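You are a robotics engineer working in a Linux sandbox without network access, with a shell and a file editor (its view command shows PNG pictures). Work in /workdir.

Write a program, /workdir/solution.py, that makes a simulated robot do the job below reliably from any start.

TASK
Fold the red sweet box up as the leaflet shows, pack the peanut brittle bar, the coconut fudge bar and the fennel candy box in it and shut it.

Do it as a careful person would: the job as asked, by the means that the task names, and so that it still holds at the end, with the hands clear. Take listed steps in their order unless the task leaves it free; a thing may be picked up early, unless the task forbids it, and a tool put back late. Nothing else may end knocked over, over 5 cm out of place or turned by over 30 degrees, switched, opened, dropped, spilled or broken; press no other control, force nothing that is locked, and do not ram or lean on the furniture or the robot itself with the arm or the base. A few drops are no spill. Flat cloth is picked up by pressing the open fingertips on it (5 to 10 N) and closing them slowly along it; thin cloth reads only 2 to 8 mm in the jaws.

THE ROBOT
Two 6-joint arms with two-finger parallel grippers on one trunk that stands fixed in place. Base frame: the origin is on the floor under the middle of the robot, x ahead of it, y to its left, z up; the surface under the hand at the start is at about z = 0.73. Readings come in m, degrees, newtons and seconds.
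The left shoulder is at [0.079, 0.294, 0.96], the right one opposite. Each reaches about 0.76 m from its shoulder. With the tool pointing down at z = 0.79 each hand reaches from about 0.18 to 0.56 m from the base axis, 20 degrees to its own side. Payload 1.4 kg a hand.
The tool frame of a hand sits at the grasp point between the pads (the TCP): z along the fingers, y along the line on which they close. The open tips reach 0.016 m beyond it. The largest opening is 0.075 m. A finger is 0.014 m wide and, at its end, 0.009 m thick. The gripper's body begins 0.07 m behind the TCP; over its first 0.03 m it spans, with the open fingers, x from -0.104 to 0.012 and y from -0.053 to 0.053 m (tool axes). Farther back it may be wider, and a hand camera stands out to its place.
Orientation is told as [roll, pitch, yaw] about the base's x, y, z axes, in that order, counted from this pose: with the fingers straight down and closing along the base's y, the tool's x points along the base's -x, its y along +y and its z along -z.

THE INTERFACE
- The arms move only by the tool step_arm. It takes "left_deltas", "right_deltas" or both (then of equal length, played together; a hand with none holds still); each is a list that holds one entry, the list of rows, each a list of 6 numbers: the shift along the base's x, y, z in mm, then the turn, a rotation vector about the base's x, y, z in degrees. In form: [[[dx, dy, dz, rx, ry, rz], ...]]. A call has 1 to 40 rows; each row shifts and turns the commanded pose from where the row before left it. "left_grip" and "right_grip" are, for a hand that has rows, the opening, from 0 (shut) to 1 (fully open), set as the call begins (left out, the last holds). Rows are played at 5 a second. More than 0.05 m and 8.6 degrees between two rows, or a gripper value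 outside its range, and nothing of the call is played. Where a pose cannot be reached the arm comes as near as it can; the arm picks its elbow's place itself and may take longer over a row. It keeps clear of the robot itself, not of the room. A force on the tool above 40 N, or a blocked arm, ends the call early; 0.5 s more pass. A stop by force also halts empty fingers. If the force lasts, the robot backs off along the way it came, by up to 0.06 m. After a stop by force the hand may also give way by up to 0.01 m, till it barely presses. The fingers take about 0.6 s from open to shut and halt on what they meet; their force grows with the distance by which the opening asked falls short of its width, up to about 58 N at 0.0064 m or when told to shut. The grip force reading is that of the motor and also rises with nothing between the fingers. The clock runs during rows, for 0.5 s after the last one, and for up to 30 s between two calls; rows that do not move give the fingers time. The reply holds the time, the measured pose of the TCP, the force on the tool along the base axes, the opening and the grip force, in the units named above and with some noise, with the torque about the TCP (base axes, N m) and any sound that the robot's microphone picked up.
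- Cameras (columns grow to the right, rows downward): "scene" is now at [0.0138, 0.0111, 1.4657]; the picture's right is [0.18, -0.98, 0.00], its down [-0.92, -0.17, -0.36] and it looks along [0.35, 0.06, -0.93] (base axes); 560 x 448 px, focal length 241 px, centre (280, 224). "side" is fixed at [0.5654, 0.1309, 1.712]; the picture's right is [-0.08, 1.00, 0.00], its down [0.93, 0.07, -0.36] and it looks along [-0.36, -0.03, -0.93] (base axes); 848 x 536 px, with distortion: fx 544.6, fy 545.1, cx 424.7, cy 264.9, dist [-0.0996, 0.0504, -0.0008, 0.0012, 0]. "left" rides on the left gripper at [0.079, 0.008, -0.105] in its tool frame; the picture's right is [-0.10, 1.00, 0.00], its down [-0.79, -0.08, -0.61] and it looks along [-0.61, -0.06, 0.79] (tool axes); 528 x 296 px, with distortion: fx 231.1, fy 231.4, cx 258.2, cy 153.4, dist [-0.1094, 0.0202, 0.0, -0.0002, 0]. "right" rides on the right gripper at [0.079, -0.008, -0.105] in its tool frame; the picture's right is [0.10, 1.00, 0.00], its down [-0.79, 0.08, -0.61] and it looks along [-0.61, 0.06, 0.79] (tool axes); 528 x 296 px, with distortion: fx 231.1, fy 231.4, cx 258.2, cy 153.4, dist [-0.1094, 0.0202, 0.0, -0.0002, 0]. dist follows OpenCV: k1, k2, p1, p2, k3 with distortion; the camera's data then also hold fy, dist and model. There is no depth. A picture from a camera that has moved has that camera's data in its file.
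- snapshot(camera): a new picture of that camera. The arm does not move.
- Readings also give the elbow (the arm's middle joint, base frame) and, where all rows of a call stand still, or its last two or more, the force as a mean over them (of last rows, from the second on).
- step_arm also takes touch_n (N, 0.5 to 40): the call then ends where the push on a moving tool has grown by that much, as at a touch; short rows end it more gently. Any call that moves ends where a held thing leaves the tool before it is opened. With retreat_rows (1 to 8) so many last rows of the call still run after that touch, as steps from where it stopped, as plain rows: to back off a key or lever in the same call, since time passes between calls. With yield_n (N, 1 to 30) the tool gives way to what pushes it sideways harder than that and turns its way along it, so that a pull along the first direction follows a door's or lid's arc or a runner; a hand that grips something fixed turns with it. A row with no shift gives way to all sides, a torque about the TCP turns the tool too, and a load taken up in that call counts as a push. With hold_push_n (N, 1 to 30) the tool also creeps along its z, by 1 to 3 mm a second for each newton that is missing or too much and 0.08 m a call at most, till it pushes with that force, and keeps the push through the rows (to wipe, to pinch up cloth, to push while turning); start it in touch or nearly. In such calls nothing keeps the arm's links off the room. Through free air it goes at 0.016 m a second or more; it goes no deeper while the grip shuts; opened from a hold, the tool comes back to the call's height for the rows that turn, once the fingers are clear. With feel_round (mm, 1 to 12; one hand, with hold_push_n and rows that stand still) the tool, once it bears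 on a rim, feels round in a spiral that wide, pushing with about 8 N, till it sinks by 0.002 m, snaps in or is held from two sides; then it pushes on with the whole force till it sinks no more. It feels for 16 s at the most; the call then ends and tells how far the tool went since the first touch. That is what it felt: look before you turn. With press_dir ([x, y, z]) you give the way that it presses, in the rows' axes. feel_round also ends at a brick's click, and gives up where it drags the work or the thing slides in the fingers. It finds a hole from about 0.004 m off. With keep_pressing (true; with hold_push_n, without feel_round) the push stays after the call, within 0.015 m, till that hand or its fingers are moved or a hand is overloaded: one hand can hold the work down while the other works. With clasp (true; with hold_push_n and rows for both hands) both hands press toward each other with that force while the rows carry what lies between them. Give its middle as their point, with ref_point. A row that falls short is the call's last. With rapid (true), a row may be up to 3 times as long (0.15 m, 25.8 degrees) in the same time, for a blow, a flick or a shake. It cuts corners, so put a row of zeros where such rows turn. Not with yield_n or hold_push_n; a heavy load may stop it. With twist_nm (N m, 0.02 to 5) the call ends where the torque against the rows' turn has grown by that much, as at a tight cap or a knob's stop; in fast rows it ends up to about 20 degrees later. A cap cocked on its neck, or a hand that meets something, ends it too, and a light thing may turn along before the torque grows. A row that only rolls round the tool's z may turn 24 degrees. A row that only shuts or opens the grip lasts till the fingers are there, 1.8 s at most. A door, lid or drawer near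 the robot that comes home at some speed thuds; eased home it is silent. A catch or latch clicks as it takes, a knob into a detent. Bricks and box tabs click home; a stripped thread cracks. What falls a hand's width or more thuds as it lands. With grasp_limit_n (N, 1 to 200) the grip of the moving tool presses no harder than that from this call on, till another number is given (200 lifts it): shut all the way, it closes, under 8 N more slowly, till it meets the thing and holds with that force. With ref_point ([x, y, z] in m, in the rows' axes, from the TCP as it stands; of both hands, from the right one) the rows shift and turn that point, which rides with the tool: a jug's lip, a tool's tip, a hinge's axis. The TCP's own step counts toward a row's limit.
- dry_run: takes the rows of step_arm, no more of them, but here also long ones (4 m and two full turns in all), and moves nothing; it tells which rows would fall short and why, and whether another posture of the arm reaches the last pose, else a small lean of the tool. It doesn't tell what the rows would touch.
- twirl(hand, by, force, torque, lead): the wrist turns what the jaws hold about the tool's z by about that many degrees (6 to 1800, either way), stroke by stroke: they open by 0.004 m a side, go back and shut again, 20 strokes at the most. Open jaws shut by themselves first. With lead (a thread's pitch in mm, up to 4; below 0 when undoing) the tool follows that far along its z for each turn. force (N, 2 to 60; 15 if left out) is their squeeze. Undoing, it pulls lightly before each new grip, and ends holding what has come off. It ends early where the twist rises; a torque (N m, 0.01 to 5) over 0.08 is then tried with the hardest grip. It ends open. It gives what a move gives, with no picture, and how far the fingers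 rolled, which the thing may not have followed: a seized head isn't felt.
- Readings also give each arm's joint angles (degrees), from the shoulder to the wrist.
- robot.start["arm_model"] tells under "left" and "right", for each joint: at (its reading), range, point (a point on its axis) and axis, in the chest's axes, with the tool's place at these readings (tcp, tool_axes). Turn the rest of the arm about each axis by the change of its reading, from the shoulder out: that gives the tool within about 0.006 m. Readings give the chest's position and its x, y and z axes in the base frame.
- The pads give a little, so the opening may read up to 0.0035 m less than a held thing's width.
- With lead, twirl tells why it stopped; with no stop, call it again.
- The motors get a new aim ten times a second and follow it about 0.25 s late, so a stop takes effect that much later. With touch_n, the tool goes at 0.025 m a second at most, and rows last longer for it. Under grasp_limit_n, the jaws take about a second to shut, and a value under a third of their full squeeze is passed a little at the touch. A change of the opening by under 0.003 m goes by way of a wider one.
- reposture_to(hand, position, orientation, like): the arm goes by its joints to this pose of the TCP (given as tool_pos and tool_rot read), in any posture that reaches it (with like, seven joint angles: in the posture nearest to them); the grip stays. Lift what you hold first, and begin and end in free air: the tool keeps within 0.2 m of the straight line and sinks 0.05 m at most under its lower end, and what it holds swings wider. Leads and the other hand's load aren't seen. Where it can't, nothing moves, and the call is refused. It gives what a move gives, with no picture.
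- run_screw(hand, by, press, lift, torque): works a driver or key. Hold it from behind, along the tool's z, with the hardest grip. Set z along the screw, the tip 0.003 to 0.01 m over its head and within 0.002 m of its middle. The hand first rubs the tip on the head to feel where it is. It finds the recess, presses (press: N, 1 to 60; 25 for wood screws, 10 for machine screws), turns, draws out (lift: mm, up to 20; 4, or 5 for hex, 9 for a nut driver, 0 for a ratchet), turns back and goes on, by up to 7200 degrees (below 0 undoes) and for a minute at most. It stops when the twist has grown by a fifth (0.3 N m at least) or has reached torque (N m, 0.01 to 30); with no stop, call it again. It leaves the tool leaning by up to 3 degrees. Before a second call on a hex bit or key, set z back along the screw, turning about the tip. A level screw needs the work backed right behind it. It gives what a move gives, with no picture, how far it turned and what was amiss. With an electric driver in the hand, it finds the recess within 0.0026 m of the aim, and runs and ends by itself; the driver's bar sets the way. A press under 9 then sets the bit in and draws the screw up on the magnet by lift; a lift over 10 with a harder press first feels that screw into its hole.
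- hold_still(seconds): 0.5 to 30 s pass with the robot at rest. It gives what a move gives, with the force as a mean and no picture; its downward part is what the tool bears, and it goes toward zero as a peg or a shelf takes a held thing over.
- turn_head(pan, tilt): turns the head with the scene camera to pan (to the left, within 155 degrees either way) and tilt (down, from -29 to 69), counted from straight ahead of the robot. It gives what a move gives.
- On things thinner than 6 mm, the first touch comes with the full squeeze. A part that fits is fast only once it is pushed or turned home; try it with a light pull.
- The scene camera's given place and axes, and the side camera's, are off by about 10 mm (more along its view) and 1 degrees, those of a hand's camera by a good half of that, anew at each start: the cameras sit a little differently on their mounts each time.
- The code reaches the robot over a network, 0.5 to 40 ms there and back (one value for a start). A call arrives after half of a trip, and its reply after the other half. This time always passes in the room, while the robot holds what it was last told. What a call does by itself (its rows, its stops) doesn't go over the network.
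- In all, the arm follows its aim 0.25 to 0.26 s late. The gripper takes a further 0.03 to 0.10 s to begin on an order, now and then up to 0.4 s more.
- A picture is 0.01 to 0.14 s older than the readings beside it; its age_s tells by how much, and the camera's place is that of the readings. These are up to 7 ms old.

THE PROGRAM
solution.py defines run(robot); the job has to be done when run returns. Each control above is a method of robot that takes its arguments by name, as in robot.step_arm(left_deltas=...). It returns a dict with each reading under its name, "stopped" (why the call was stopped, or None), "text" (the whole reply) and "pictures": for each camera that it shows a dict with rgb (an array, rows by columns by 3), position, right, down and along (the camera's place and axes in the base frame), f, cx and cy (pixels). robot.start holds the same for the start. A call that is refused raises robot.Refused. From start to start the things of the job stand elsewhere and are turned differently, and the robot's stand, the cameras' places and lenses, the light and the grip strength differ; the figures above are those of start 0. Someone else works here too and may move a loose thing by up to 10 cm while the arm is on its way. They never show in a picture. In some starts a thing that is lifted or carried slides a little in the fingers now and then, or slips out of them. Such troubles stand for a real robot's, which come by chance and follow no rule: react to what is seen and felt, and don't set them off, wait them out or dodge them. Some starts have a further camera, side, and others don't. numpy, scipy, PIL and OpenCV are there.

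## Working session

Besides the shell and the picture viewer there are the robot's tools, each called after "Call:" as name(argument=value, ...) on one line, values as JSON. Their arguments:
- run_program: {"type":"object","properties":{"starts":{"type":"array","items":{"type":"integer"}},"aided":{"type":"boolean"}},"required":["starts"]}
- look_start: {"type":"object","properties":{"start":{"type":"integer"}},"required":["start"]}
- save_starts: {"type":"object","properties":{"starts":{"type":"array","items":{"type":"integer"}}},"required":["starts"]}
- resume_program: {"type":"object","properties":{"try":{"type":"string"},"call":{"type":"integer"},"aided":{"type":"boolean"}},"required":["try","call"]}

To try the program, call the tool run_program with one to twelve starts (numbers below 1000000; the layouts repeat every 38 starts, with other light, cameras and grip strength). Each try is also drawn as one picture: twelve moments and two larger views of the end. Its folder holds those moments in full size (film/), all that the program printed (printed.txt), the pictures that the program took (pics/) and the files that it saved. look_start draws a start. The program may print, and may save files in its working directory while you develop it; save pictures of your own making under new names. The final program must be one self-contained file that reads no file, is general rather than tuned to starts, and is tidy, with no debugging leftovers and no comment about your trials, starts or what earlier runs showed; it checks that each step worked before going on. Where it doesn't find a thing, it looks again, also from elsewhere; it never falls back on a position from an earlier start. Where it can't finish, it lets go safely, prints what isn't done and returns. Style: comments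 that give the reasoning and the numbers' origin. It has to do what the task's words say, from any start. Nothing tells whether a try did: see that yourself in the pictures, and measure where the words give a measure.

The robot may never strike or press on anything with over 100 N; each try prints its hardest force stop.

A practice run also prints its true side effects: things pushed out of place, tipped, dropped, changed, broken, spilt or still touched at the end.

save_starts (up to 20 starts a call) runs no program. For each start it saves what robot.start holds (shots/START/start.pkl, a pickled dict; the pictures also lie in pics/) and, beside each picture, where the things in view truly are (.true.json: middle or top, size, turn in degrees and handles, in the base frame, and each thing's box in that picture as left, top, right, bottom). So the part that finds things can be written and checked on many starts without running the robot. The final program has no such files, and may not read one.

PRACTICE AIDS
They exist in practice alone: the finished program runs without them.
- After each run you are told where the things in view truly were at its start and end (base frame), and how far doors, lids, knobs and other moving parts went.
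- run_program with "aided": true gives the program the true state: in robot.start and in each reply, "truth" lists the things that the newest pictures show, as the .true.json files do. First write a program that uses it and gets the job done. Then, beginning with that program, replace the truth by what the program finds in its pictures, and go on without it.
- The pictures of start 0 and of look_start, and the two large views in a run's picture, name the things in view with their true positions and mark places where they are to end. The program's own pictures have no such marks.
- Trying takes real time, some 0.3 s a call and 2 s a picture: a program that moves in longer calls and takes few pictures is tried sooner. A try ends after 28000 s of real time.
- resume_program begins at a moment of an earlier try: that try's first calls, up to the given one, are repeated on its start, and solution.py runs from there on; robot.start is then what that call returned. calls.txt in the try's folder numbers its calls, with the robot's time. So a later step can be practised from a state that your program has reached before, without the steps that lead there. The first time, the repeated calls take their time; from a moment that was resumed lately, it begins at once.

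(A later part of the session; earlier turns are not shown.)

```bash
cd /workdir; cat src/40_hand.py
```

```text
# ---------------------------------------------------------------------------------------------------- the hands

DOWN = frame(-Y, -X, -Z)            # in the box frame: fingers down, closing along x, the camera toward the front
FLIP = np.diag([1., -1, 1, 1])      # keeps a mirrored tool frame right-handed
OPEN = 75
ARM_GAP = 160                       # the robot stops an arm whose middle line comes this near to the other's
BEAM = np.array([(-200, -421, 73), (147, 421, 117)])        # the plate that the arms stand on; it can overhang the table


def finger_points(spacing, length):
    """Points on the finger at +y when the jaws are shut: a blunt tip, and a gusset that grows toward the tool's -x."""
    zs, backs, thicknesses = np.transpose([(-55, -65, 19), (-40, -52, 19), (-26, -41, 13), (-13, -30, 9),
                                           (0, -19, 9), (8, -11, 9), (16, -5, 9)])
    return np.array([(x, y, z) for z in np.arange(16, -length, -spacing)
                     for back in [np.interp(z, zs, backs)] for x in np.linspace(back, 6, 2 + int((6 - back) / spacing / 2))
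                     for y in (0, np.interp(z, zs, thicknesses))])


def block(low, high, spacing):
    """Points on the surface of a cuboid."""
    axes = [np.linspace(a, b, 2 + int((b - a) / spacing)) for a, b in zip(low, high)]
    points = vector(*np.meshgrid(*axes)).reshape(-1, 3)
    return points[((points == low) | (points == high)).any(1)]


FINGER = finger_points(9, 70)
BODY = block((-104, -53, -100), (12, 53, -70), 22)
WRIST = block((-80, -36, -190), (-10, 36, -125), 40)
MOTOR = 38 * unit(block((-1, -1, -1), (1, 1, 1), 2))        # that of the wrist's middle joint, as a ball
CAMERA = put(shift(vector(79, 0, -105)) @ ry(-37.6), block((-21, -21, -25), (21, 21, 0), 30))
BALLS = np.array([(-45, 0, -85, 58), (-45, 0, -125, 52), (-44, 0, -166, 52), (75, 0, -115, 28),
                  (0, 0, 5, 12), (-25, 0, -40, 35)], float)         # the hand in rough: centres and radii
# The robot refuses any command that brings one of these balls to the beam or the shoulder. They were mapped with dry runs.
GUARD = np.array([(x, y * side, z, radius) for x, y, z, radius in (
    (-5, 37, 4, 31), (-4.5, 44, -28, 31), (-4, 51, -59, 31), (-75, 41, -53, 42), (-71, 28, -104, 42), (-44, 0, -87, 46),
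    (-48, 0, -135, 46), (-50, 0, -181, 46), (89, 0, -119, 27), (63, 0, -117, 27)) for side in {1, np.sign(-y) or 1}])


def beam_distance(points):
    beyond = np.maximum(BEAM[0] - points, points - BEAM[1])
    return norm(np.maximum(beyond, 0)) + np.minimum(beyond.max(-1), 0)


def hand_parts(width):
    finger = FINGER + Y * width / 2
    return [finger, finger * (1, -1, 1), BODY, WRIST, CAMERA]


def tilted(lean, pitch, yaw=0):
    """Tool axes in the box frame: its body leans toward +x and pitches to the front; at yaw 90 the camera is at +x."""
    return ry(lean) @ rx(pitch) @ rz(yaw) @ DOWN


def at(place, turn, point=TIP):
    """The pose with these axes that has a point of the tool at the place."""
    return shift(np.asarray(place, float)) @ turn @ shift(-np.asarray(point, float))


def moved(pose, offset):
    return shift(np.asarray(offset, float)) @ pose


def backed(pose, distance):
    return pose @ shift(-distance * Z)


def random_turns(rng, count):
    """Tool axes with the fingers within 60 degrees of straight down."""
    return rz(rng.uniform(0, 360, count)) @ ry(180 - 60 * np.sqrt(rng.random(count))) @ rz(rng.uniform(0, 360, count))


def ramp(a, b, count):
    """Evenly spaced values after a, up to b."""
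    return np.linspace(a, b, count + 1)[1:]


class Hand(Arm):
    """go and travel take world poses; move and approach take poses in the box frame, mirrored for the left hand."""

    def __init__(self, job, side):
        super().__init__(side, job.robot.start)
        self.job, self.mirror = job, np.diag([side, 1., 1, 1])
        self.flip = EYE if side == RIGHT else FLIP
        self.mount = inv(self.reported) @ camera_pose(job.robot.start['pictures'][self.name])
        self.load = np.zeros((0, 3))                # points of a sweet in the jaws
        self.holding = None                         # the grip with which it holds the box

    @property
    def other(self):
        return self.job.hands[-self.side]

    @property
    def angles(self):
        """The box's fold angles as this hand sees them: its own side is the right one."""
        swap = {on_side(name, a): on_side(name, a * self.side) for name in SIDE_PANELS for a in (RIGHT, LEFT)}
        return {name: self.job.angles[swap.get(name, name)] for name in NAMES}

    def expect(self, *outcomes):
        self.job.expect(*[{on_side(name, self.side): angle for name, angle in outcome.items()} for outcome in outcomes])

    def world(self, poses, box=None):
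        return (self.job.box if box is None else box) @ self.mirror @ poses @ self.flip

    def local(self, poses):
        return self.mirror @ inv(self.job.box) @ poses @ self.flip

    def here(self):
        return self.local(self.pose())

    def there(self):
        return self.local(self.aim)

    def go(self, *poses, grip=None, squeeze=200, force=None, point=TIP, step=30, turn=7, wait=0):
        """Move in straight lines through the poses, by at most step mm and turn degrees a row.

        force is what the given point of the tool presses with at the end; a plain number presses down.
        """
        way, last = [], self.aim
        for pose in np.concatenate([np.reshape(part, (-1, 4, 4)) for part in poses or [last]]):
            change = difference(pose, last)
            way += list(between(last, pose, ramp(0, 1, 1 + int(max(norm(change[:3]) / step, norm(change[3:]) / turn)))))
            last = pose
        if force is None:
            force, point = self.force, self.point
        force = -force * Z if np.isscalar(force) else force
        way += [last] * (int(norm(force - self.force) / 4) - len(way))      # a quicker rise trips the force stop
        extras = {} if grip is None else {self.name + '_grip': min(grip / OPEN, 1), 'grasp_limit_n': squeeze}
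        rows = np.vstack([self.rows(np.array(way), force, np.asarray(point, float)), np.zeros((wait, 6))])
        for first in range(0, len(rows), 40):
            reply = self.job.call('step_arm', **{self.name + '_deltas': [rows[first:first + 40].tolist()]}, **extras)
            if any('out of reach' in key for key in reply):
                self.settle()
                raise OutOfReach(f'the {self.name} hand fell short')
            if reply['stopped']:
                # Card that slides off a fingertip stops a call too. That is harmless, but both arms go slack.
                holder = self.other.aim, self.other.force, self.other.point
                self.reset()
                self.other.reset()
                if 'left the tool' not in reply['stopped']:
                    raise Trouble(reply['stopped'])
                if self.other.holding:
                    self.other.go(holder[0], force=holder[1], point=holder[2])
                nearest = norm(difference(np.array(way), self.aim) * (1, 1, 1, 3, 3, 3)).argmin()
                return self.go(way[nearest:], grip=grip, squeeze=squeeze, force=force, point=point, step=step, wait=wait)
        return reply

    def settle(self):
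        """Command the present pose outright. After rows that fell short, the robot's command is not what they add up to."""
        pose, listed = self.reported, list(self.listed)
        self.reset()
        self.job.call('reposture_to', hand=self.name, position=((pose[:3, 3] + TABLE * Z) / 1000).tolist(), like=listed,
                      orientation=Rotation.from_matrix((pose @ ry(180))[:3, :3]).as_euler('xyz', True).tolist())

    def lag(self):
        """How far the tool is from its aim; a degree counts as 3 mm."""
        return norm(difference(self.aim, self.pose()) * (1, 1, 1, 3, 3, 3))

    def check_arrival(self, most):
        if self.lag() > most:
            self.settle()
            raise OutOfReach(f'the {self.name} arm did not arrive')

    def move(self, *poses, force=None, point=TIP, **options):
        if force is not None and not np.isscalar(force):
            force = (self.job.box @ self.mirror)[:3, :3] @ force
        return self.go(*map(self.world, poses), force=force, point=put(self.flip, np.asarray(point, float)), **options)

    def insist(self, point, direction, most=8):
        """Push harder along a direction of the box frame until the point has got to its aim. Returns the push."""
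        way = (self.job.box @ self.mirror)[:3, :3] @ direction
        point = put(self.flip, np.asarray(point, float))
        for _ in range(3):
            short = (put(self.aim, point) - put(self.pose(), point)) @ way
            softness = 1000 * DEG * SOFTNESS @ self.torques(self.joints, way, point) ** 2       # mm for each N
            force = self.force + way * short / softness
            if abs(short) < 2.5 or norm(force) > most:
                break
            self.go(force=force, point=point)
        return self.force @ way

    # ---- keeping clear

    def links(self, joints):
        """Points along the arm's middle line, from the elbow to the wrist."""
        pose, _, points = self.forward(joints)
        nodes = np.stack([points[..., 2, :], points[..., 3, :], put(pose, BALLS[2, :3])], -2)
        return np.array([np.interp((0, .25, .5, .75, 1, 1.5, 2), range(3), row) for row in np.eye(3)]).T @ nodes

    def motor(self, poses):
        """The middle of the motor that stands out from the wrist, away from the shoulder. The hand rolls under it."""
        roll = self.inverse(poses)[..., 5] + self.errors[5]
        return (poses @ shift(vector(-44 - 66 * cos(roll), self.side * 66 * sin(roll), -166)))[..., :3, 3]

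    def points(self, poses, width):
        own = put(poses, np.vstack([*hand_parts(width), self.load]))
        return np.concatenate([own, self.motor(poses)[..., None, :] + MOTOR], -2)

    def bulk(self):
        """The hand and the forearm where they are now, as convex sets of points."""
        links, cube = self.links(self.joints), block((-45,) * 3, (45,) * 3, 99)
        return ([put(self.pose(), part) for part in hand_parts(self.width)] + [self.motor(self.pose()) + MOTOR]
                + [np.vstack([a + cube, b + cube]) for a, b in zip(links, links[1:])])

    def elbow_room(self, poses, joints):
        """Distance of the hand and the forearm from the room's things and from where the robot refuses to go."""
        commands, _, points = self.forward(joints)
        shoulder, forearm, room = points[..., 1:2, :], points[..., 2:4, :], self.job.room
        centres, guards = put(poses, BALLS[:, :3]), put(commands, GUARD[:, :3])
        mast = norm(centres[..., :2]) - 15
        gaps = [np.minimum(room.clearance(centres), mast) - BALLS[:, 3],
                np.minimum(room.clearance(forearm) - 45, beam_distance(forearm) - 65),
                room.clearance(self.motor(poses))[..., None] - 33,
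                np.minimum(beam_distance(guards), norm(guards - shoulder) - 40) - GUARD[:, 3]]
        return np.concatenate(gaps, -1).min(-1)

    def ease(self, poses):
        """How comfortably the hand has each pose: degrees to a joint's limit, or half the mm to an obstacle."""
        joints = self.inverse(poses)
        return np.minimum(self.margin(joints), self.elbow_room(poses, joints) / 2)

    def clearances(self, joints, width):
        """Distances from the table, the card, the other hand, the room and the other arm, and what is wanted of each."""
        poses = self.true(joints)[0]
        points = self.points(poses, width)
        other = self.other
        hand = cKDTree(other.points(other.pose(), other.width)).query(points, distance_upper_bound=60)[0]
        arm = cKDTree(other.links(other.joints)).query(self.links(joints))[0] - ARM_GAP
        found = vector(points[..., 2].min(-1), self.job.card_distance(points).min(-1), np.minimum(hand.min(-1), 60),
                       self.elbow_room(poses, joints), arm.min(-1))
        return found, np.array([45, 22, 30, 15, 12])

    def travel(self, pose, grip=None):
        """Go to a pose through free air, by the joints; where the direct way is not clear, round by sampled points."""
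        goal, miss = self.solve(pose)
        if miss > 10:
            raise OutOfReach(f'the {self.name} arm cannot reach')
        width, ends = self.width if grip is None else grip, np.array([self.planned, goal])
        at_ends, wanted = self.clearances(ends, width)
        best, options = (-np.inf, None), [ends]
        for attempt in range(12):
            for nodes in options:
                counts = 1 + (np.abs(np.diff(nodes, axis=0)).max(-1) / 4).astype(int)
                path = np.vstack([ramp(a, b, count) for a, b, count in zip(nodes, nodes[1:], counts)])
                tips = put(self.forward(np.vstack([ends[0], path]))[0], TIP)
                gone = np.cumsum(norm(np.diff(tips, axis=0)))[:, None]
                # Near its ends a way may be as tight as they are.
                needed = np.minimum(wanted, np.minimum(at_ends[0] + .25 * gone, at_ends[1] + .25 * (gone[-1] - gone)))
                score = min((self.clearances(path, width)[0] - needed).min(), -2) - len(path) / 50
                best = max(best, (score, path), key=lambda option: option[0])
            if best[0] > -4 - attempt / 2:
                if self.permitted(best[1]):
                    self.go(self.true(best[1])[0], grip=grip, force=0, step=50, turn=8.5)
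                    return self.check_arrival(18)
                best = -np.inf, None
            options = [np.vstack([ends[0], *self.detours(pose, 40 + 15 * attempt), goal]) for _ in range(10)]
        raise OutOfReach(f'the {self.name} hand finds no clear way')

    def permitted(self, path):
        """Whether the robot lets the arm pass through these joint angles."""
        commands = np.concatenate([[self.command], self.forward(path[::-1][::1 + len(path) // 40][::-1])[0]])
        rows = difference(commands[1:], commands[:-1])
        return 'fall short' not in self.job.call('dry_run', **{self.name + '_deltas': [rows.tolist()]})['text']

    def detours(self, pose, size):
        """One or two random sets of joint angles above the ends of a way."""
        rng, ends = self.job.rng, (self.aim, pose)
        if rng.random() < .4:
            ends = [self.true((self.planned + self.inverse(pose)) / 2)[0]]
        for end in ends:
            via = moved(backed(end, rng.uniform(0, size)), rng.normal(0, size / 3, 3) + Z * rng.uniform(0, size))
            yield np.clip(self.inverse(via), np.maximum(self.low + 3, (-180, -90, 25, -90, 0, -120)), self.high - 3)

    def retreat(self):
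        """Let go of whatever the fingers touch, and draw them back."""
        self.holding, self.load = None, np.zeros((0, 3))
        self.job.fresh &= not 5 < self.job.angles['back'] < 45      # the box may rock back
        self.go(force=0)
        self.go(grip=max(self.width + 10, 26), wait=3)
        for back, up in ((50, 15), (25, 40), (0, 50)):
            pose = moved(backed(self.aim, back), up * Z)
            if self.ease(pose) > min(self.ease(self.aim), 2):
                return self.go(pose, step=15)

    def approach(self, pose, grip=None):
        self.travel(self.world(pose), grip)

    def upright(self, places, tilt=0, yaw=0):
        """World poses with the fingertips at the places, the camera toward the shoulder and the fingers tilted outward."""
        away = places - self.pivots[0]
        return at(places, rz(atan2(away[..., 1], away[..., 0])) @ ry(180 - tilt) @ rz(yaw))

    def park(self):
        """Get out of the other hand's way."""
        poses = np.array([self.upright(vector(x, -self.side * y, z), tilt)
                          for z, tilt in ((280, 22), (215, 0)) for y in (350, 305, 260) for x in (290, 250, 330)])
        found, wanted = self.clearances(self.inverse(poses), OPEN)
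        pose = poses[np.minimum((found - wanted).min(1), np.minimum(self.ease(poses) - 5, 0)).argmax()]
        if norm(put(self.aim, TIP) - put(pose, TIP)) > 20:
            self.travel(pose)

    def clear_way(self):
        if not self.other.holding:
            self.other.park()

    # ---- looking

    def snap(self):
        view = View(self, self.job.call('snapshot', camera=self.name)['pictures'][self.name])
        self.blind = view.border | shadow(self.mount, *hand_parts(OPEN)[:3])
        return view

    def snap_from(self, pose):
        """A list with the view from there, or an empty one if the hand cannot get there."""
        try:
            self.travel(pose, OPEN)
        except OutOfReach:
            return []
        return [self.snap()]

    def lookouts(self, points, near, far):
        """Random poses with the camera aimed at the points, their joint angles, and the share of the points in view."""
        rng, count = self.job.rng, 4000
        turns = random_turns(rng, count)
        # The aim lies above the picture's middle, clear of the fingers.
        aims = self.mount @ rx(rng.uniform(0, 22, count)) @ shift(np.outer(rng.uniform(near, far, count), Z))
        poses = shift((points.min(0) + points.max(0)) / 2 - (turns @ aims)[:, :3, 3]) @ turns
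        poses = poses[(self.ease(poses) > 8) & ((poses @ self.mount)[:, 0, 3] > 200)][:300]     # not from over the beam
        joints = self.inverse(poses)
        found, wanted = self.clearances(joints, OPEN)
        poses, joints = (values[(found > wanted + 5).all(1)] for values in (poses, joints))
        return poses, joints, 1 - look_up(self.blind, project(EYE, put(inv(poses @ self.mount), points))).mean(-1)
```

```bash
cd /workdir; cat src/70_place.py src/90_run.py
```

```text
# ---------------------------------------------------------------------------------------------------- moving the box

def pinch(name, angles, spot, turn, point=TIP):
    """The pose that pinches a panel; the spot and the tool's axes are given as on the flat blank."""
    return panel(name, angles) @ at((*spot, CARD / 2), turn, point)


def bend(hand, pose_at, start, end, force, point=TIP):
    """Follow pose_at from one set of angles to another."""
    count = 1 + int(np.abs(np.subtract(end, start)).max() / 5)
    hand.move(*[pose_at(*np.atleast_1d(angles)) for angles in ramp(start, end, count)], force=force, point=point,
              turn=6, step=12)


def shut_jaws(hand):
    hand.move(grip=0, wait=3)
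    if not .8 < hand.width < 6:
        raise Trouble('the jaws missed the card')


# The box is held and carried by its front wall. A grip is a place along that wall and the hand's lean.
ASIDE = 50, 45                                  # this one leaves room for the other hand
GRIPS = ASIDE, (30, 20), (0, 0), (-30, -20)


def front_grip(grip, front=90, base=0):
    """Where the box is rocked back, the jaws come down upright all the same."""
    x, lean = grip
    return pinch('front', {'base': base, 'front': front}, (x, -103), rx(90 + base) @ tilted(lean, 0, 90))


def over(pose):
    return moved(backed(pose, 45), 10 * Z)


def holding_poses(grip, angles):
    """Left alone, the box rocks back until a half raised lid lies on the table."""
    first = front_grip(grip, angles['front'], angles['back'] if 5 < angles['back'] < 45 else angles['base'])
    return np.array([front_grip(grip), first, over(first)])


def holding_ease(hand, grip, angles, boxes):
    return np.min([hand.ease(hand.world(pose, boxes)) for pose in holding_poses(grip, angles)], 0)


class Needs:
    """The poses that a hand has to take at the box, those in which it presses hard, and whether the other holds the box."""

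    def __init__(self, hand, poses, pressing=(), held=False):
        self.hand, self.held = hand, held
        self.poses = [(hand, pose, 0) for pose in poses] + [(hand, pose, 20) for pose in pressing]
        if held:
            self.poses += [(hand.other, pose, 0) for pose in holding_poses(ASIDE, hand.job.angles)]


PLACES = vector(*np.mgrid[270:560:15, -280:281:20, -204:25:6]).reshape(-1, 3)
AMPLE = 12                  # degrees of ease beyond which one place for the box is as good as another


def rate(job, places, needs, angles=None):
    """How well each place of the box (x, y, yaw) suits the needs, as the least ease that it leaves."""
    angles, boxes = angles or job.angles, lying(*places.T)
    ease = np.minimum(FLOOR.read(job.room.table, put(boxes, OUTLINES[0])).min(-1) / 2, AMPLE)

    def limit(measure):
        """Hopeless places are not looked at any further."""
        left = np.flatnonzero(ease > -8)
        if len(left):
            ease[left] = np.minimum(ease[left], measure(left))

    def commanded(hand, pose, force, left):
        world = hand.world(pose, boxes[left])
        return hand.pressing(world, force) if force else world

    def arm_gap(left):
        links = {RIGHT: [], LEFT: []}
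        for hand, pose, force in needs.poses:
            links[hand.side].append(hand.links(hand.inverse(commanded(hand, pose, force, left)))[:, ::2])
        return np.min([norm(a[:, :, None] - b[:, None]).min((1, 2)) for a in links[RIGHT] for b in links[LEFT]], 0)

    for hand, pose, force in needs.poses:
        limit(lambda left: hand.ease(commanded(hand, pose, force, left)))
        if put(pose, TIP)[2] < 5:                           # these fingertips have to stand on the table
            limit(lambda left: FLOOR.read(job.room.table, put(hand.world(pose, boxes[left]), TIP)) / 3)
    limit(lambda left: job.room.clearance(put(boxes[left], rim(angles))).min(-1) / 3)
    limit(lambda left: job.room.clearance(put(lying(*way_to(job, places[left], 4)[:3].T), rim(angles))).min((1, 2)))
    if needs.held:
        limit(lambda left: (arm_gap(left) - ARM_GAP) / 2)
    elif angles['front'] > 60:                              # some hand has to be able to fetch the box from there
        limit(lambda left: np.max([holding_ease(hand, grip, angles, boxes[left])
                                   for hand in job.hands.values() for grip in GRIPS], 0))
    # The wrist's motor should keep off the lid: coming down on its edge, it is held up.
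    left = np.flatnonzero(ease > 0)
    motors = np.array([hand.motor(hand.world(pose, boxes[left])) for hand, pose, _ in needs.poses])
    gaps = card_distance(dot(np.swapaxes(boxes[left, :3, :3], 1, 2), (motors - boxes[left, :3, 3])[..., None, :]), angles)
    ease[left] *= np.interp(gaps.min(0), (30, 48), (.45, 1))
    for place in job.awkward:
        ease -= 8 * (effort(place, places) < .5)
    return ease


def effort(start, places):
    return norm(places[..., :2] - start[:2]) / 100 + np.abs(wrap(places[..., 2] - start[2])) / 30


def best_place(job, choices, angles=None):
    """Among places and choices of needs, the pair that suits best. The box is not moved for a small gain."""
    places = np.vstack([place_of(job.box), PLACES])
    eases = np.array([rate(job, places, needs, angles) for needs in choices])
    scores = eases + 4 * np.minimum(eases - 5, 0) - effort(places[0], places)
    scores[:, 0] += AMPLE * (eases[:, 0] > 6)
    for name, pose in job.sweets.items():                   # nor does it go for little where a sweet has to make way
        if name not in job.packed:
            points = put(inv(lying(*places.T)) @ pose, solid(name)[4:])
            scores -= 2 * (1 + job.moves.count(name)) * (card_distance(points, angles or job.angles).min(-1) < 25)
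    choice, i = np.unravel_index(scores.argmax(), scores.shape)
    return places[i], choices[choice]


def way_to(job, place, count=12):
    change = place - place_of(job.box)
    change[..., 2] = wrap(change[..., 2])
    return place_of(job.box) + np.multiply.outer(ramp(0, 1, count), change)


def carry(hand, place, force):
    """Slide the box over the table by the panel in the jaws."""
    job, grip = hand.job, inv(hand.job.box) @ hand.aim
    hand.clear_way()
    way = way_to(job, place, 2 + int(4 * effort(place_of(job.box), place)))
    job.fresh = False
    try:
        hand.go(lying(*way.T) @ grip, force=force, step=18, turn=5)
    finally:
        job.move_box(lying(*place_of(hand.pose() @ inv(grip))))
    hand.go(job.box @ grip)             # friction leaves the soft arm a little short; it must not go on pulling


def hold(hand, grip):
    job = hand.job
    if hand.holding == grip:
        return
    job.let_go()
    job.look()
    hand.clear_way()
    start = job.angles['front'], job.angles['base']
    pose = front_grip(grip, *start)
    hand.approach(over(pose), 34)
    job.fresh, hand.holding = False, grip
    hand.move(backed(pose, 30), pose, step=12)
    shut_jaws(hand)
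    bend(hand, partial(front_grip, grip), start, (90, 0), 2)
    job.angles |= {'front': 90, 'base': 0}


def drag(job, starts, directions, goal, force):
    """Draw the shut fingertips 70 mm from one of the starts, as nearly toward the goal as can be. They lean as they must."""
    job.let_go()
    turns, chosen = random_turns(job.rng, 4000), job.rng.integers(len(starts), size=4000)
    ways, gains = np.stack([starts, starts + 70 * directions], 1)[chosen], (directions @ goal)[chosen]
    poses = at(ways - Z * put(turns, FINGER * (1, -1, 1) - TIP)[:, None, :, 2:].min(-2), turns[:, None])
    points = put(poses[:, 0], np.vstack(hand_parts(0))[::3])
    gaps = [np.where(points[..., 2] > 15, job.card_distance(points), 15)]
    gaps += [sweet_distance(name, pose, points) for name, pose in job.sweets.items()]
    options = []
    for hand in job.hands.values():
        ease = np.minimum(np.minimum(hand.ease(poses), hand.ease(backed(poses, 35))).min(1), np.min(gaps, (0, 2)) - 1)
        scores = np.minimum(ease, 8) - 8 * turns[:, 2, 2] + 20 * gains
        options += [(scores[i], hand, poses[i]) for i in np.flatnonzero((ease > 1) & (gains > 0))]
    if not options:
        raise Trouble('no fingertip can get at what is to be moved')
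    _, hand, (first, last) = max(options, key=lambda option: option[0])
    hand.clear_way()
    hand.travel(backed(first, 35), 0)
    job.fresh = False
    hand.go(backed(first, 3), step=10)
    hand.go(first, force=force)
    hand.go(last, step=10)
    hand.go(backed(hand.pose(), 4), force=0)
    hand.go(backed(hand.aim, 35), step=12)


def tow(job, place):
    """Where no hand can get at the front wall, a fingertip on the box's floor drags it some way toward a place."""
    way = unit((place - place_of(job.box)) * (1, 1, 0))
    spots = put(job.box, vector([-50, 0, 50], [[-20], [10], [35]], CARD).reshape(-1, 3))
    drag(job, spots, way + 0 * spots, way, 3)
    job.move_box(moved(job.box, 35 * way))
    raise Trouble('the box had to be towed')


def bring(job, place, keeper):
    """Carry the box to a place, changing hands where one cannot go on. The keeper is to hold it there, if any is."""
    for _ in range(4):
        if effort(place_of(job.box), place) < .2:
            return
        way = np.vstack([place_of(job.box), way_to(job, place)])
        eases = {(hand, grip): hand.ease(hand.world(front_grip(grip), lying(*way.T)))
                 for hand in job.hands.values() for grip in GRIPS}
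        for (hand, grip), ease in eases.items():
            if hand.holding != grip:
                ease[0] = holding_ease(hand, grip, job.angles, job.box)
        least = np.clip(np.max([*eases.values()], 0).min() - .5, -3, 3)
        counts = {option: np.cumprod(ease > least).sum() for option, ease in eases.items()}
        hand, grip = max(counts, key=lambda option: (counts[option], option[0].holding == option[1],
                                                     option == (keeper, ASIDE), min(eases[option].min(), 8)))
        if counts[hand, grip] < 2:
            tow(job, place)
        hold(hand, grip)
        carry(hand, way[counts[hand, grip] - 1], 2)


def arrange(job, poses, sides=(RIGHT, LEFT), pressing=(), held=False):
    """Put the box where one hand can take these poses, with the other holding it if need be. Returns that hand."""
    place, needs = best_place(job, [Needs(job.hands[side], poses, pressing, held) for side in sides])
    hand = needs.hand
    make_way(job, lying(*way_to(job, place).T), needs.poses)
    bring(job, place, hand.other if held else None)
    if held:
        hold(hand.other, ASIDE)
        hand.other.move(force=8)
    else:
        job.let_go()
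    job.look()
    hand.clear_way()
    return hand


# ---- The flat blank offers nothing to grip, so a fingertip on the table shoves its edge.

GYRATION = 150              # friction resists the blank's turning as if it all acted this far from its middle


def list_shoves():
    """For pushes square to the blank's straight edges: the fingertip's spot, its direction, and the blank's motions."""
    outside = np.min(OUTSIDE, 0)
    points, normals = (values[EDGE_IS_CUT][::3] for values in (EDGE_POINTS * (1, 1, 0), EDGE_NORMALS))
    tangents = np.cross(normals, Z)
    good = np.all([SHEET.read(outside, points + 17 * normals) > 14]
                  + [np.abs(SHEET.read(outside, points + along * tangents)) < 2 for along in (-12, 12)], 0)
    for point, normal in zip(points[good], normals[good]):
        for direction in put(rz([-12, 0, 12]), -normal):
            turning = np.cross(point - MIDDLE, direction)[2] / GYRATION ** 2 + 1e-6
            pivot = twist(Z, MIDDLE + np.cross(Z, direction) / turning)
            lever = norm(put(pivot, point))
            for length in (20, 45, 75, 110, 150):           # of the fingertip's way
                yield point + 8 * normal, direction, screw(pivot, np.linspace(0, length, 8) * np.sign(turning) / lever / DEG)


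def shove_poses(hand, places, directions):
    """Poses for a fingertip at the places, and their ease. Tilted into its push, a fingertip rides over the card."""
    away = (places - hand.pivots[0]) * (1, 1, 0)
    tilt = np.clip((norm(away).max(-1) - 420) / 4.5, 0, np.where(dot(unit(away[:, 0]), directions) < .2, 30, 6))
    poses = np.array([hand.upright(places + Z * 5 * sin(tilt)[:, None, None], tilt[:, None], yaw) for yaw in (0, 70, -70)])
    ease = np.minimum(hand.ease(poses[:, :, ::2]), FLOOR.read(hand.job.room.table, places[:, ::2]) / 3).min(-1)
    best = np.minimum(ease, 8).argmax(0), np.arange(len(places))
    return poses[best], ease[best]


def shove(job, goals):
    """One push toward the nearest of the goal places, chosen by looking two pushes ahead."""
    def coordinates(boxes):
        return np.concatenate([put(boxes, MIDDLE)[..., :2], GYRATION * boxes[..., :2, 0]], -1)

    tree = cKDTree(coordinates(lying(*goals.T)))
    spots, directions, motions = map(np.array, zip(*list_shoves()))
    boxes = job.box @ motions
    ways = dot(boxes[..., :3, :3], spots[:, None, None]) + boxes[..., :3, 3]
    directions = directions @ job.box[:3, :3].T
    ways = np.concatenate([ways[:, :1] - 9 * directions[:, None], ways], 1)
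    plans = {hand: shove_poses(hand, ways, directions) for hand in job.hands.values()}
    ease = np.max([ease for _, ease in plans.values()], 0)
    room = job.room.clearance(put(boxes, rim({}))).min(-1)
    table = FLOOR.read(job.room.table, put(boxes, MIDDLE))
    allowed = np.flatnonzero((ease > 4) & (room.min(1) >= np.minimum(room[:, 0] - 4, 15))
                             & (table[:, -1] >= np.minimum(table[:, 0], 70)))
    if not len(allowed):
        raise Trouble('the blank cannot be shoved')
    left = tree.query(coordinates(boxes[allowed, -1]))[0]
    costs = {}
    for i, distance in sorted(zip(allowed, left), key=lambda option: option[1])[:120]:
        next_spots = put(boxes[i, -1], spots)
        near = np.min([norm(next_spots - hand.pivots[0] * (1, 1, 0)) for hand in plans], 0) < 460
        near &= (next_spots[:, 0] > 250) & (FLOOR.read(job.room.table, next_spots) > 20)
        then = tree.query(coordinates(boxes[i, -1] @ motions[near, -1]))[0].min(initial=np.inf)
        costs[i] = min(distance, then + 15) + .3 * distance + .03 * norm(ways[i, -1] - ways[i, 0])
    i = min(costs, key=costs.get)
    hand = max(plans, key=lambda hand: plans[hand][1][i])
    poses = plans[hand][0][i]
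    if make_way(job, boxes[i], [], ways[i]):
        return
    hand.clear_way()
    hand.travel(moved(poses[0], 30 * Z), 0)
    job.fresh = False
    hand.go(moved(poses[0], 2 * Z), step=10)
    hand.go(poses[0], force=1)
    rise = 0
    for part in np.array_split(np.arange(1, 9), 3):
        hand.go(moved(poses[part], rise * Z), step=12)
        while hand.lag() > 12 and rise < 6:                 # the fingertip sticks to the table
            rise += 1.5
            hand.go(moved(poses[part[-1]], rise * Z))
        job.move_box(boxes[i, part[-1] - 1])
        if hand.lag() > 25:                                 # the blank has met something
            break
    hand.go(moved(hand.pose(), 35 * Z - 5 * directions[i]), force=0, step=12)


def lay_out(job, poses, pressing):
    """The hand that can take these poses at the flat blank; if neither can, None, after a shove toward a better place."""
    choices = [Needs(hand, poses, pressing) for hand in job.hands.values()]
    places = np.vstack([place_of(job.box), PLACES])
    scores = np.array([rate(job, places, needs) for needs in choices])
    if scores[:, 0].max() < min(scores.max() - 4, 5):
        return shove(job, places[scores.max(0) > min(scores.max() - 1.5, 10)])
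    needs = choices[scores[:, 0].argmax()]
    if not make_way(job, job.box[None], needs.poses):
        needs.hand.clear_way()
        return needs.hand
# ---------------------------------------------------------------------------------------------------- the job

def stages(job):
    """The job in the leaflet's order: what to reach, how to tell that it is reached, the step, and how often to try it."""
    def past(name, angle, side=RIGHT):
        return lambda: job.angles[on_side(name, side)] > angle

    yield 'raise the front wall', past('front', 80), partial(fold_front, job), 24
    yield 'raise the back wall', past('back', 84), partial(fold_back, job), 10
    for side, wall in ((RIGHT, 'back'), (RIGHT, 'front'), (LEFT, 'back'), (LEFT, 'front')):
        yield f'fold in the {wall} ears', past(wall + ' ear', 75, side), partial(fold_ear, job, side, wall), 5
    for side in (LEFT, RIGHT):
        yield 'lock the side walls', partial(side_locked, job, side), partial(fold_side, job, side), 16
    for name in SWEETS:
        yield f'pack the {name}', partial(job.packed.__contains__, name), partial(pack, job, name), 8
    for side in (RIGHT, LEFT):
        yield "fold in the lid's wings", past('wing', 88, side), partial(fold_wing, job, side), 5
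    yield 'fold the tuck flap', past('flap', 35), partial(fold_flap, job), 5
    yield 'shut the lid', past('lid', 86), partial(shut_lid, job), 8


def persist(job, reached, step, tries):
    """Look, and take the step again, until its aim is reached. Tells whether it was."""
    job.awkward = []
    for attempt in range(tries + 1):
        try:
            if job.tints:
                job.look()
            if reached():
                return True
            if attempt < tries:
                step()
        except Trouble as trouble:
            print('trouble:', trouble)
            if isinstance(trouble, OutOfReach) and job.tints:
                job.awkward.append(place_of(job.box))
            job.recover()
    return False


def run(robot):
    job = Job(robot)
    todo = [('find the blank and the sweets', lambda: job.fresh, job.survey, 3), *stages(job)]
    while todo and persist(job, *todo[0][1:]):
        todo.pop(0)
    job.recover()
    print('Not done: ' + ', '.join(dict.fromkeys(stage[0] for stage in todo)) if todo else 'The box is packed and shut.')
```

```bash
cd /workdir; cat src/60_job.py
```

```text
# ---------------------------------------------------------------------------------------------------- knowing the scene

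BOX_SPREAD = np.array([8, 8, .7, .4, .4, 4])        # how far a step may shift and turn the box unawares
WANTED = np.r_[.7, .7, 9, 9, 9, .3, np.full(len(NAMES), 1.5)]       # how well a look should tell its place and folds


class Job:
    def __init__(self, robot):
        self.robot, self.rng = robot, np.random.default_rng(1)
        self.hands = {side: Hand(self, side) for side in (RIGHT, LEFT)}
        self.room, self.tints, self.sweets = Room(), {}, {}
        self.box, self.angles = None, dict.fromkeys(NAMES, 0.)
        self.outcomes = []                  # other angles that the steps since the last look may have left
        self.fresh = False                  # whether nothing has been touched since the last look
        self.locked, self.packed = [], []   # sides whose tabs are in their slots; sweets that are in the box
        self.swept, self.moves = FLOOR.fill(), []       # where sweets have been in the way, and which
        self.awkward = []                   # places of the box at which an arm has failed to reach in this stage
        self.clicks, self.done = 0, []      # how many tabs have clicked; the steps taken on the side wall in hand

    def call(self, control, **arguments):
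        try:
            reply = getattr(self.robot, control)(**arguments)
        except self.robot.Refused as refusal:
            raise Trouble(f'{control} was refused: {refusal}')
        if control not in ('snapshot', 'dry_run'):
            self.clicks += reply.get('heard', '').count('click')
            for hand in self.hands.values():
                hand.read(reply)
        return reply

    def wait(self, seconds):
        stopped = self.call('hold_still', seconds=seconds).get('stopped')
        if stopped:
            for hand in self.hands.values():
                hand.reset()
            raise Trouble(stopped)

    def free_hands(self):
        return [hand for hand in self.hands.values() if not hand.holding]

    def let_go(self):
        for hand in self.hands.values():
            if hand.holding:
                hand.retreat()

    def recover(self):
        """Get both hands clear after a trouble. Near each other the arms cut rows short unsaid, so they start afresh."""
        self.fresh = False
        for hand in sorted(self.hands.values(), key=lambda hand: bool(hand.holding)):
            for _ in range(2):
                try:
                    if hand.holding or hand.force.any() or (hand.clearances(hand.joints[None], hand.width)[0] < 20).any():
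                        hand.retreat()
                    hand.settle()
                    break
                except Trouble as trouble:
                    print('while backing off:', trouble)

    def card_distance(self, points):
        distance = np.full(points.shape[:-1], 60.)
        if self.box is not None:
            local, extent = put(inv(self.box), points), corners(self.angles)
            near = ((local > extent.min(0) - 40) & (local < extent.max(0) + 40)).all(-1)
            distance[near] = np.minimum(card_distance(local[near], self.angles), 60)
        return distance

    def survey(self):
        """Look over the table, calibrate both arms on the flat blank, and map the free table and the sweets."""
        self.box, views = None, []
        for hand in self.hands.values():
            hand.go(grip=OPEN, wait=3)
            views.append(hand.snap())
        for hand in self.hands.values():
            for x, y, tilt in ((370, 220, 25), (290, 190, 0), (225, 300, -8), (250, 380, 12)):
                views += hand.snap_from(hand.upright(vector(x, -hand.side * y, 225), tilt))
            own = [view for view in views if view.side == hand.side]
            hand.mount = fit_mount(hand, own)
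            for view in own:
                view.settle(hand)
        self.box = self.find_blank(views)
        sightings = [sighting for view in views for sighting in self.sight_blank(view)]
        for hand in self.hands.values():
            self.calibrate(sightings)
            hand.other.park()
            for pose in self.spread_lookouts(hand, [view.joints for view, *_ in sightings if view.side == hand.side]):
                for view in hand.snap_from(pose):
                    views.append(view)
                    sightings += self.sight_blank(view)
        self.calibrate(sightings, check=True)
        for view in views:
            view.settle(self.hands[view.side])
        ring = put(self.box, SHEET.points[np.abs(np.min(OUTSIDE, 0) - 20) < 1])
        for side in self.hands:
            self.tints[side] = np.median(np.vstack([look_up(colours(view), project(view.camera, ring[view.sees(ring)]))
                                                    for view in views if view.side == side]), 0)
        for name in SWEETS:
            found = find_sweet(name, views, self.tints)
            self.sweets[name] = found[0][1] if found else None
            if not found or found[0][0] > 8:
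                self.spot(name)
        self.room.survey(views, self.tints, [put(self.box, outline) for outline in OUTLINES]
                         + [put(pose, solid(name)) for name, pose in self.sweets.items()], self.hands[LEFT].pivots[0])
        self.fresh = True

    @staticmethod
    def fit_blank(view, guesses):
        """The flat blank as an arm sees it before calibration, when it may be 40 mm and 6 degrees off."""
        fits = [Fit([view], guess, {}, (40, 40, 25, 5, 5, 8), slack=(0, 0), reaches=(22, 16, 10, 6, 4, 2.5, 2))
                for guess in guesses]
        return [fit for fit in fits if fit.share > .75 and fit.matched > 70]

    def find_blank(self, views):
        reds = on_floor(views, [view.card for view in views])
        for peak in peaks_of(reds, 80, 2):
            around = peak + block((-150, -150, 0), (150, 150, 1), 30)
            for view in sorted(views, key=lambda view: -view.sees(around).sum())[:4]:
                fits = self.fit_blank(view, search_box([view], {}, peak, 130, 180))
                if fits:
                    return lying(*place_of(max(fits, key=lambda fit: fit.matched).box))
        raise Trouble('the flat blank is not to be seen')

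    def sight_blank(self, view):
        """The blank's pose in the camera's frame and the weight that it deserves, if the view shows it well."""
        fits = (self.fit_blank(view, [self.box])
                or self.fit_blank(view, search_box([view], {}, place_of(self.box), 90, 16)[:1]))
        floor = np.diag(np.repeat([.6, .12], 3) ** 2)       # what the arm model leaves unexplained
        return [(view, inv(view.camera) @ fit.box, inv(np.linalg.cholesky(fit.covariance[:6, :6] + floor)))
                for fit in fits]

    def spread_lookouts(self, hand, visited):
        """Lookouts on the blank with the joints as far apart as can be, in the order of a short round."""
        poses, joints, shares = hand.lookouts(put(self.box, EDGE_POINTS[::6]), 270, 420)
        if len(poses) < 20:
            raise Trouble(f'the {hand.name} hand cannot get a look at the blank')
        chosen = []
        for _ in range(8):
            novelty = norm(joints[:, None] - np.vstack([hand.joints, *visited, *joints[chosen]])).min(1)
            chosen.append((novelty * np.minimum(shares, .7) ** 4).argmax())
        last = hand.joints
        while chosen:
            nearest = chosen.pop(np.abs(joints[chosen] - last).max(1).argmin())
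            last = joints[nearest]
            yield poses[nearest]

    def calibrate(self, sightings, check=False):
        """Find the errors of both arms, and the blank's place, that make all sightings of the blank agree."""
        groups = {side: [np.array(column) for column in zip(*[(view.joints, view.lag, seen, weight)
                                                              for view, seen, weight in sightings if view.side == side])]
                  for side in self.hands}

        def misses(state):
            for (side, hand), errors in zip(self.hands.items(), state[:36].reshape(2, 18)):
                if groups[side]:
                    joints, lags, seen, weights = groups[side]
                    blank = hand.true(joints, lags, ERROR_MEAN + ERROR_SPREAD * errors)[0] @ hand.mount @ seen
                    yield dot(weights, difference(blank, lying(*state[36:]))[:, None])

        state = least_squares(lambda state: np.r_[np.vstack([*misses(state)]).ravel(), state[:36]],
                              np.r_[np.zeros(36), place_of(self.box)], loss='soft_l1', f_scale=2, max_nfev=20).x
        agreeing = [(norm(miss) < 6).sum() for miss in misses(state)]
        if check and (len(agreeing) < 2 or min(agreeing) < 6 or sum(agreeing) < .8 * len(sightings)):
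            raise Trouble('the sightings of the blank disagree')
        self.box = lying(*state[36:])
        for hand, errors in zip(self.hands.values(), state[:36].reshape(2, 18)):
            hand.errors = ERROR_MEAN + ERROR_SPREAD * errors
            hand.aim = hand.true(hand.planned, -hand.lead)[0]

    # ---- following the box as it is folded

    def expect(self, *outcomes):
        """The angles that the coming step should leave; after them, those that it leaves when it goes wrong."""
        self.outcomes += [{name: self.angles[name] for name in outcomes[0]}, *outcomes[1:]]
        self.angles, self.fresh = self.angles | outcomes[0], False

    def in_doubt(self):
        return [name for name in NAMES if any(name in outcome for outcome in self.outcomes)]

    def spreads(self):
        """How far each crease may be from where it is thought to be."""
        spreads = dict.fromkeys(NAMES, 5) | {'base': 3 if self.angles['base'] > 3 else .3} | dict.fromkeys(self.in_doubt(), 15)
        spreads |= {on_side(name, side): .5 for side in self.locked for name in SIDE_PANELS if name != 'wing'}
        return np.array(list(spreads.values()))

    def best_lookout(self, hand, known):
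        """The lookout that tells most about what is least known, and what would then be known (an inverse covariance)."""
        poses, joints, shares = hand.lookouts(put(self.box, corners(self.angles)), 190, 340)
        effort = np.abs(joints - hand.joints).max(1) / 100
        panels, other, options = self.box @ frames(self.angles), hand.other.bulk(), []
        for i in np.argsort(effort / 4 - shares)[:30]:
            camera = poses[i] @ hand.mount
            points, across, numbers, on_red = visible_edges(camera, panels)
            effects = np.c_[twist_effects(points, across, self.box[:3, 3]), crease_effects(panels, points, across, numbers)]
            effects /= (1 + on_red + norm(points - camera[:3, 3]) / FOCAL)[:, None]
            effects = effects[~look_up(hand.blind | shadow(camera, *other), project(camera, points))]
            then = known + effects.T @ effects
            options.append((np.log1p(np.diag(inv(then)) / WANTED ** 2).sum() + effort[i], i, then))
        if not options:
            raise Trouble(f'the {hand.name} hand cannot get a look at the box')
        _, i, known = min(options)
        return poses[i], known

    def look(self):
        """Measure the box's place and folds, from as many sides as it takes to be sure of them."""
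        if self.fresh:
            return
        hand = min(self.free_hands(), key=lambda hand: norm(put(inv(self.box) @ hand.aim, TIP)))
        hand.clear_way()
        known, views, misfits = np.diag(1 / np.r_[BOX_SPREAD, self.spreads()] ** 2), [], 0
        for _ in range(10 if len(self.free_hands()) == 2 else 7):       # a box that is held may look better once let go
            if misfits == 2:                                # any panel may have been knocked
                self.outcomes.append({name: self.angles[name] for name in NAMES[1:]})
            if misfits % 2:                                 # an overview helps to find the box again
                views = views[-2:] + self.look_at(self.box[:3, 3] + self.rng.normal(0, 15 * misfits, 3) * (1, 1, 0), [hand], 180)
            else:
                pose, known = self.best_lookout(hand, known)
                views = views[-3:] + hand.snap_from(pose)
            if len(views) > bool(self.outcomes):
                fit = self.track(views)
                if fit.sound:
                    self.adopt(fit)
                    doubted = [6 + NAMES.index(name) for name in self.in_doubt() if 'top' not in name and 'inner' not in name]
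                    if len(views) > 2 or (fit.doubt < 2 * WANTED)[[0, 1, 5, *doubted]].all():
                        self.outcomes, self.fresh = [], True
                        return
                misfits += not fit.sound or misfits % 2
        raise Trouble('the box does not look as it should')

    def adopt(self, fit):
        self.move_box(lying(*place_of(fit.box)))
        self.angles = fit.angles | {'base': max(fit.angles['base'], 0)}

    def move_box(self, box):
        for name in self.packed:
            self.sweets[name] = box @ inv(self.box) @ self.sweets[name]
        self.box = box

    def track(self, views):
        """The best fit among the expected state, the likely mishaps, other places, and other angles of single creases."""
        for view in views:
            view.blind |= grown(shadow(view.camera, *[put(pose, solid(name)) for name, pose in self.sweets.items()]), 3)
            if put(self.box, rim(self.angles))[:, 0].min() < BEAM[1, 0] + 60:       # card under the beam is hidden or dark
                view.blind |= shadow(view.camera, block(BEAM[0] * (1, 1, 0), BEAM[1] + (18, 0, 50), 40)) & ~view.card
        guesses = [self.angles] + [self.angles | outcome for outcome in self.outcomes]
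        if len(self.free_hands()) == 2 and not self.locked:         # the box may have rocked back onto its lid
            guesses += [guess | {'base': angle, 'back': angle} for guess in guesses if 5 < guess['back'] < 95
                        for angle in min(guess['back'], 75) + np.array([0, 7])]
        if self.angles['base'] > 3:
            guesses.append(self.angles | {'base': 0})
        guesses = [guess for i, guess in enumerate(guesses) if guess not in guesses[:i]]
        spreads = self.spreads()

        def fit(box, angles):
            return Fit(views, box, angles, BOX_SPREAD, spreads + 5 * RIDES_ON[0] * (angles['base'] > 3))

        def merit(fit):
            return fit.score - 2 * sum(np.log1p(((fit.angles[name] - self.angles[name]) / spread) ** 2)
                                       for name, spread in zip(NAMES, spreads) if spread > 1)

        fits = [fit(self.box, guess) for guess in guesses]
        if not any(fit.sound and fit.share > .72 for fit in fits):
            for guess in guesses:
                fits += [fit(box, guess) for box in search_box(views, guess, place_of(self.box), 150, 40)[:2]]
                fits += [fit(self.box, guess | {'back': guess['back'] + more}) for more in (-14, -7, 7, 14) if guess['back'] > 8]
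        best = max(fits, key=merit)
        for number, name in enumerate(NAMES):
            if spreads[number] > 1 and name != 'base' and 'top' not in name and best.support[name] < .65:
                # The panels that ride on this crease may have been bent to make up for it, so they start afresh.
                start = best.angles | {other: best.guess[other] for other in np.array(NAMES)[RIDES_ON[:, number]]}
                step = 6 if name in ('back', 'lid') else 15
                angles = start[name] + step * np.arange(-3, 4) if spreads[number] < 15 else np.arange(-20, 125, step)
                if spreads[number] > 5 or best.doubt[6 + number] < 4 or name in ('back', 'lid'):
                    fits = [fit(lying(*place_of(best.box)), start | {name: angle}) for angle in angles]
                    best = max([best] + [fit for fit in fits if fit.support[name] > .6 and fit.matched > best.matched + 4],
                               key=merit)
        # What the pictures do not bear out stays as it was thought to be.
        best.angles |= {name: best.guess[name] for name in NAMES if best.support[name] < .4}
        return best

    # ---- finding the sweets

    def look_at(self, place, hands, size=70):
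        """A picture of a place on the table, and of what lies within the size of it, from well above."""
        options = []
        for hand in hands:
            poses, joints, shares = hand.lookouts(place + block((-size, -size, 0), (size, size, 1), 50), 130 + size, 270 + size)
            sights = unit((poses @ hand.mount)[:, :3, 3] - place)
            options += zip(shares + sights[:, 2] - np.abs(joints - hand.joints).max(1) / 400, [hand] * len(poses), poses)
        if not options:
            return []
        _, hand, pose = max(options, key=lambda option: option[0])
        hand.clear_way()
        return hand.snap_from(pose)

    def stack_height(self):
        return max([CARD] + [self.sweets[name][2, 3] + SWEETS[name][0][2] for name in self.packed])

    def spot(self, name):
        """Find a sweet: where it was last seen, else in the box, else all over the table. Any find is looked at closely."""
        places = [self.box[:3, 3], *vector([350, 480, 330, 500, 330, 350, 480], [280, 130, 80, -80, 450, -280, 330], 0)]
        if self.sweets[name] is not None:
            places.insert(0, self.sweets[name][:3, 3])
        for _ in range(12):
            if places:
                place = places.pop(0)
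                views = self.look_at(place, self.free_hands())
                found = [option for option in find_sweet(name, views, self.tints, self.stack_height())
                         if (np.abs(put(inv(self.box), option[1][:3, 3])[:2]) < (90, 59)).all()]
                found = found or find_sweet(name, views, self.tints)
                if found and found[0][0] < 6.5 and norm(found[0][1][:3, 3] - place) < 110:
                    self.sweets[name] = found[0][1]
                    return
                places[:0] = [pose[:3, 3] for _, pose in found[:1]]
        raise Trouble(f'the {name} is not to be seen')
```

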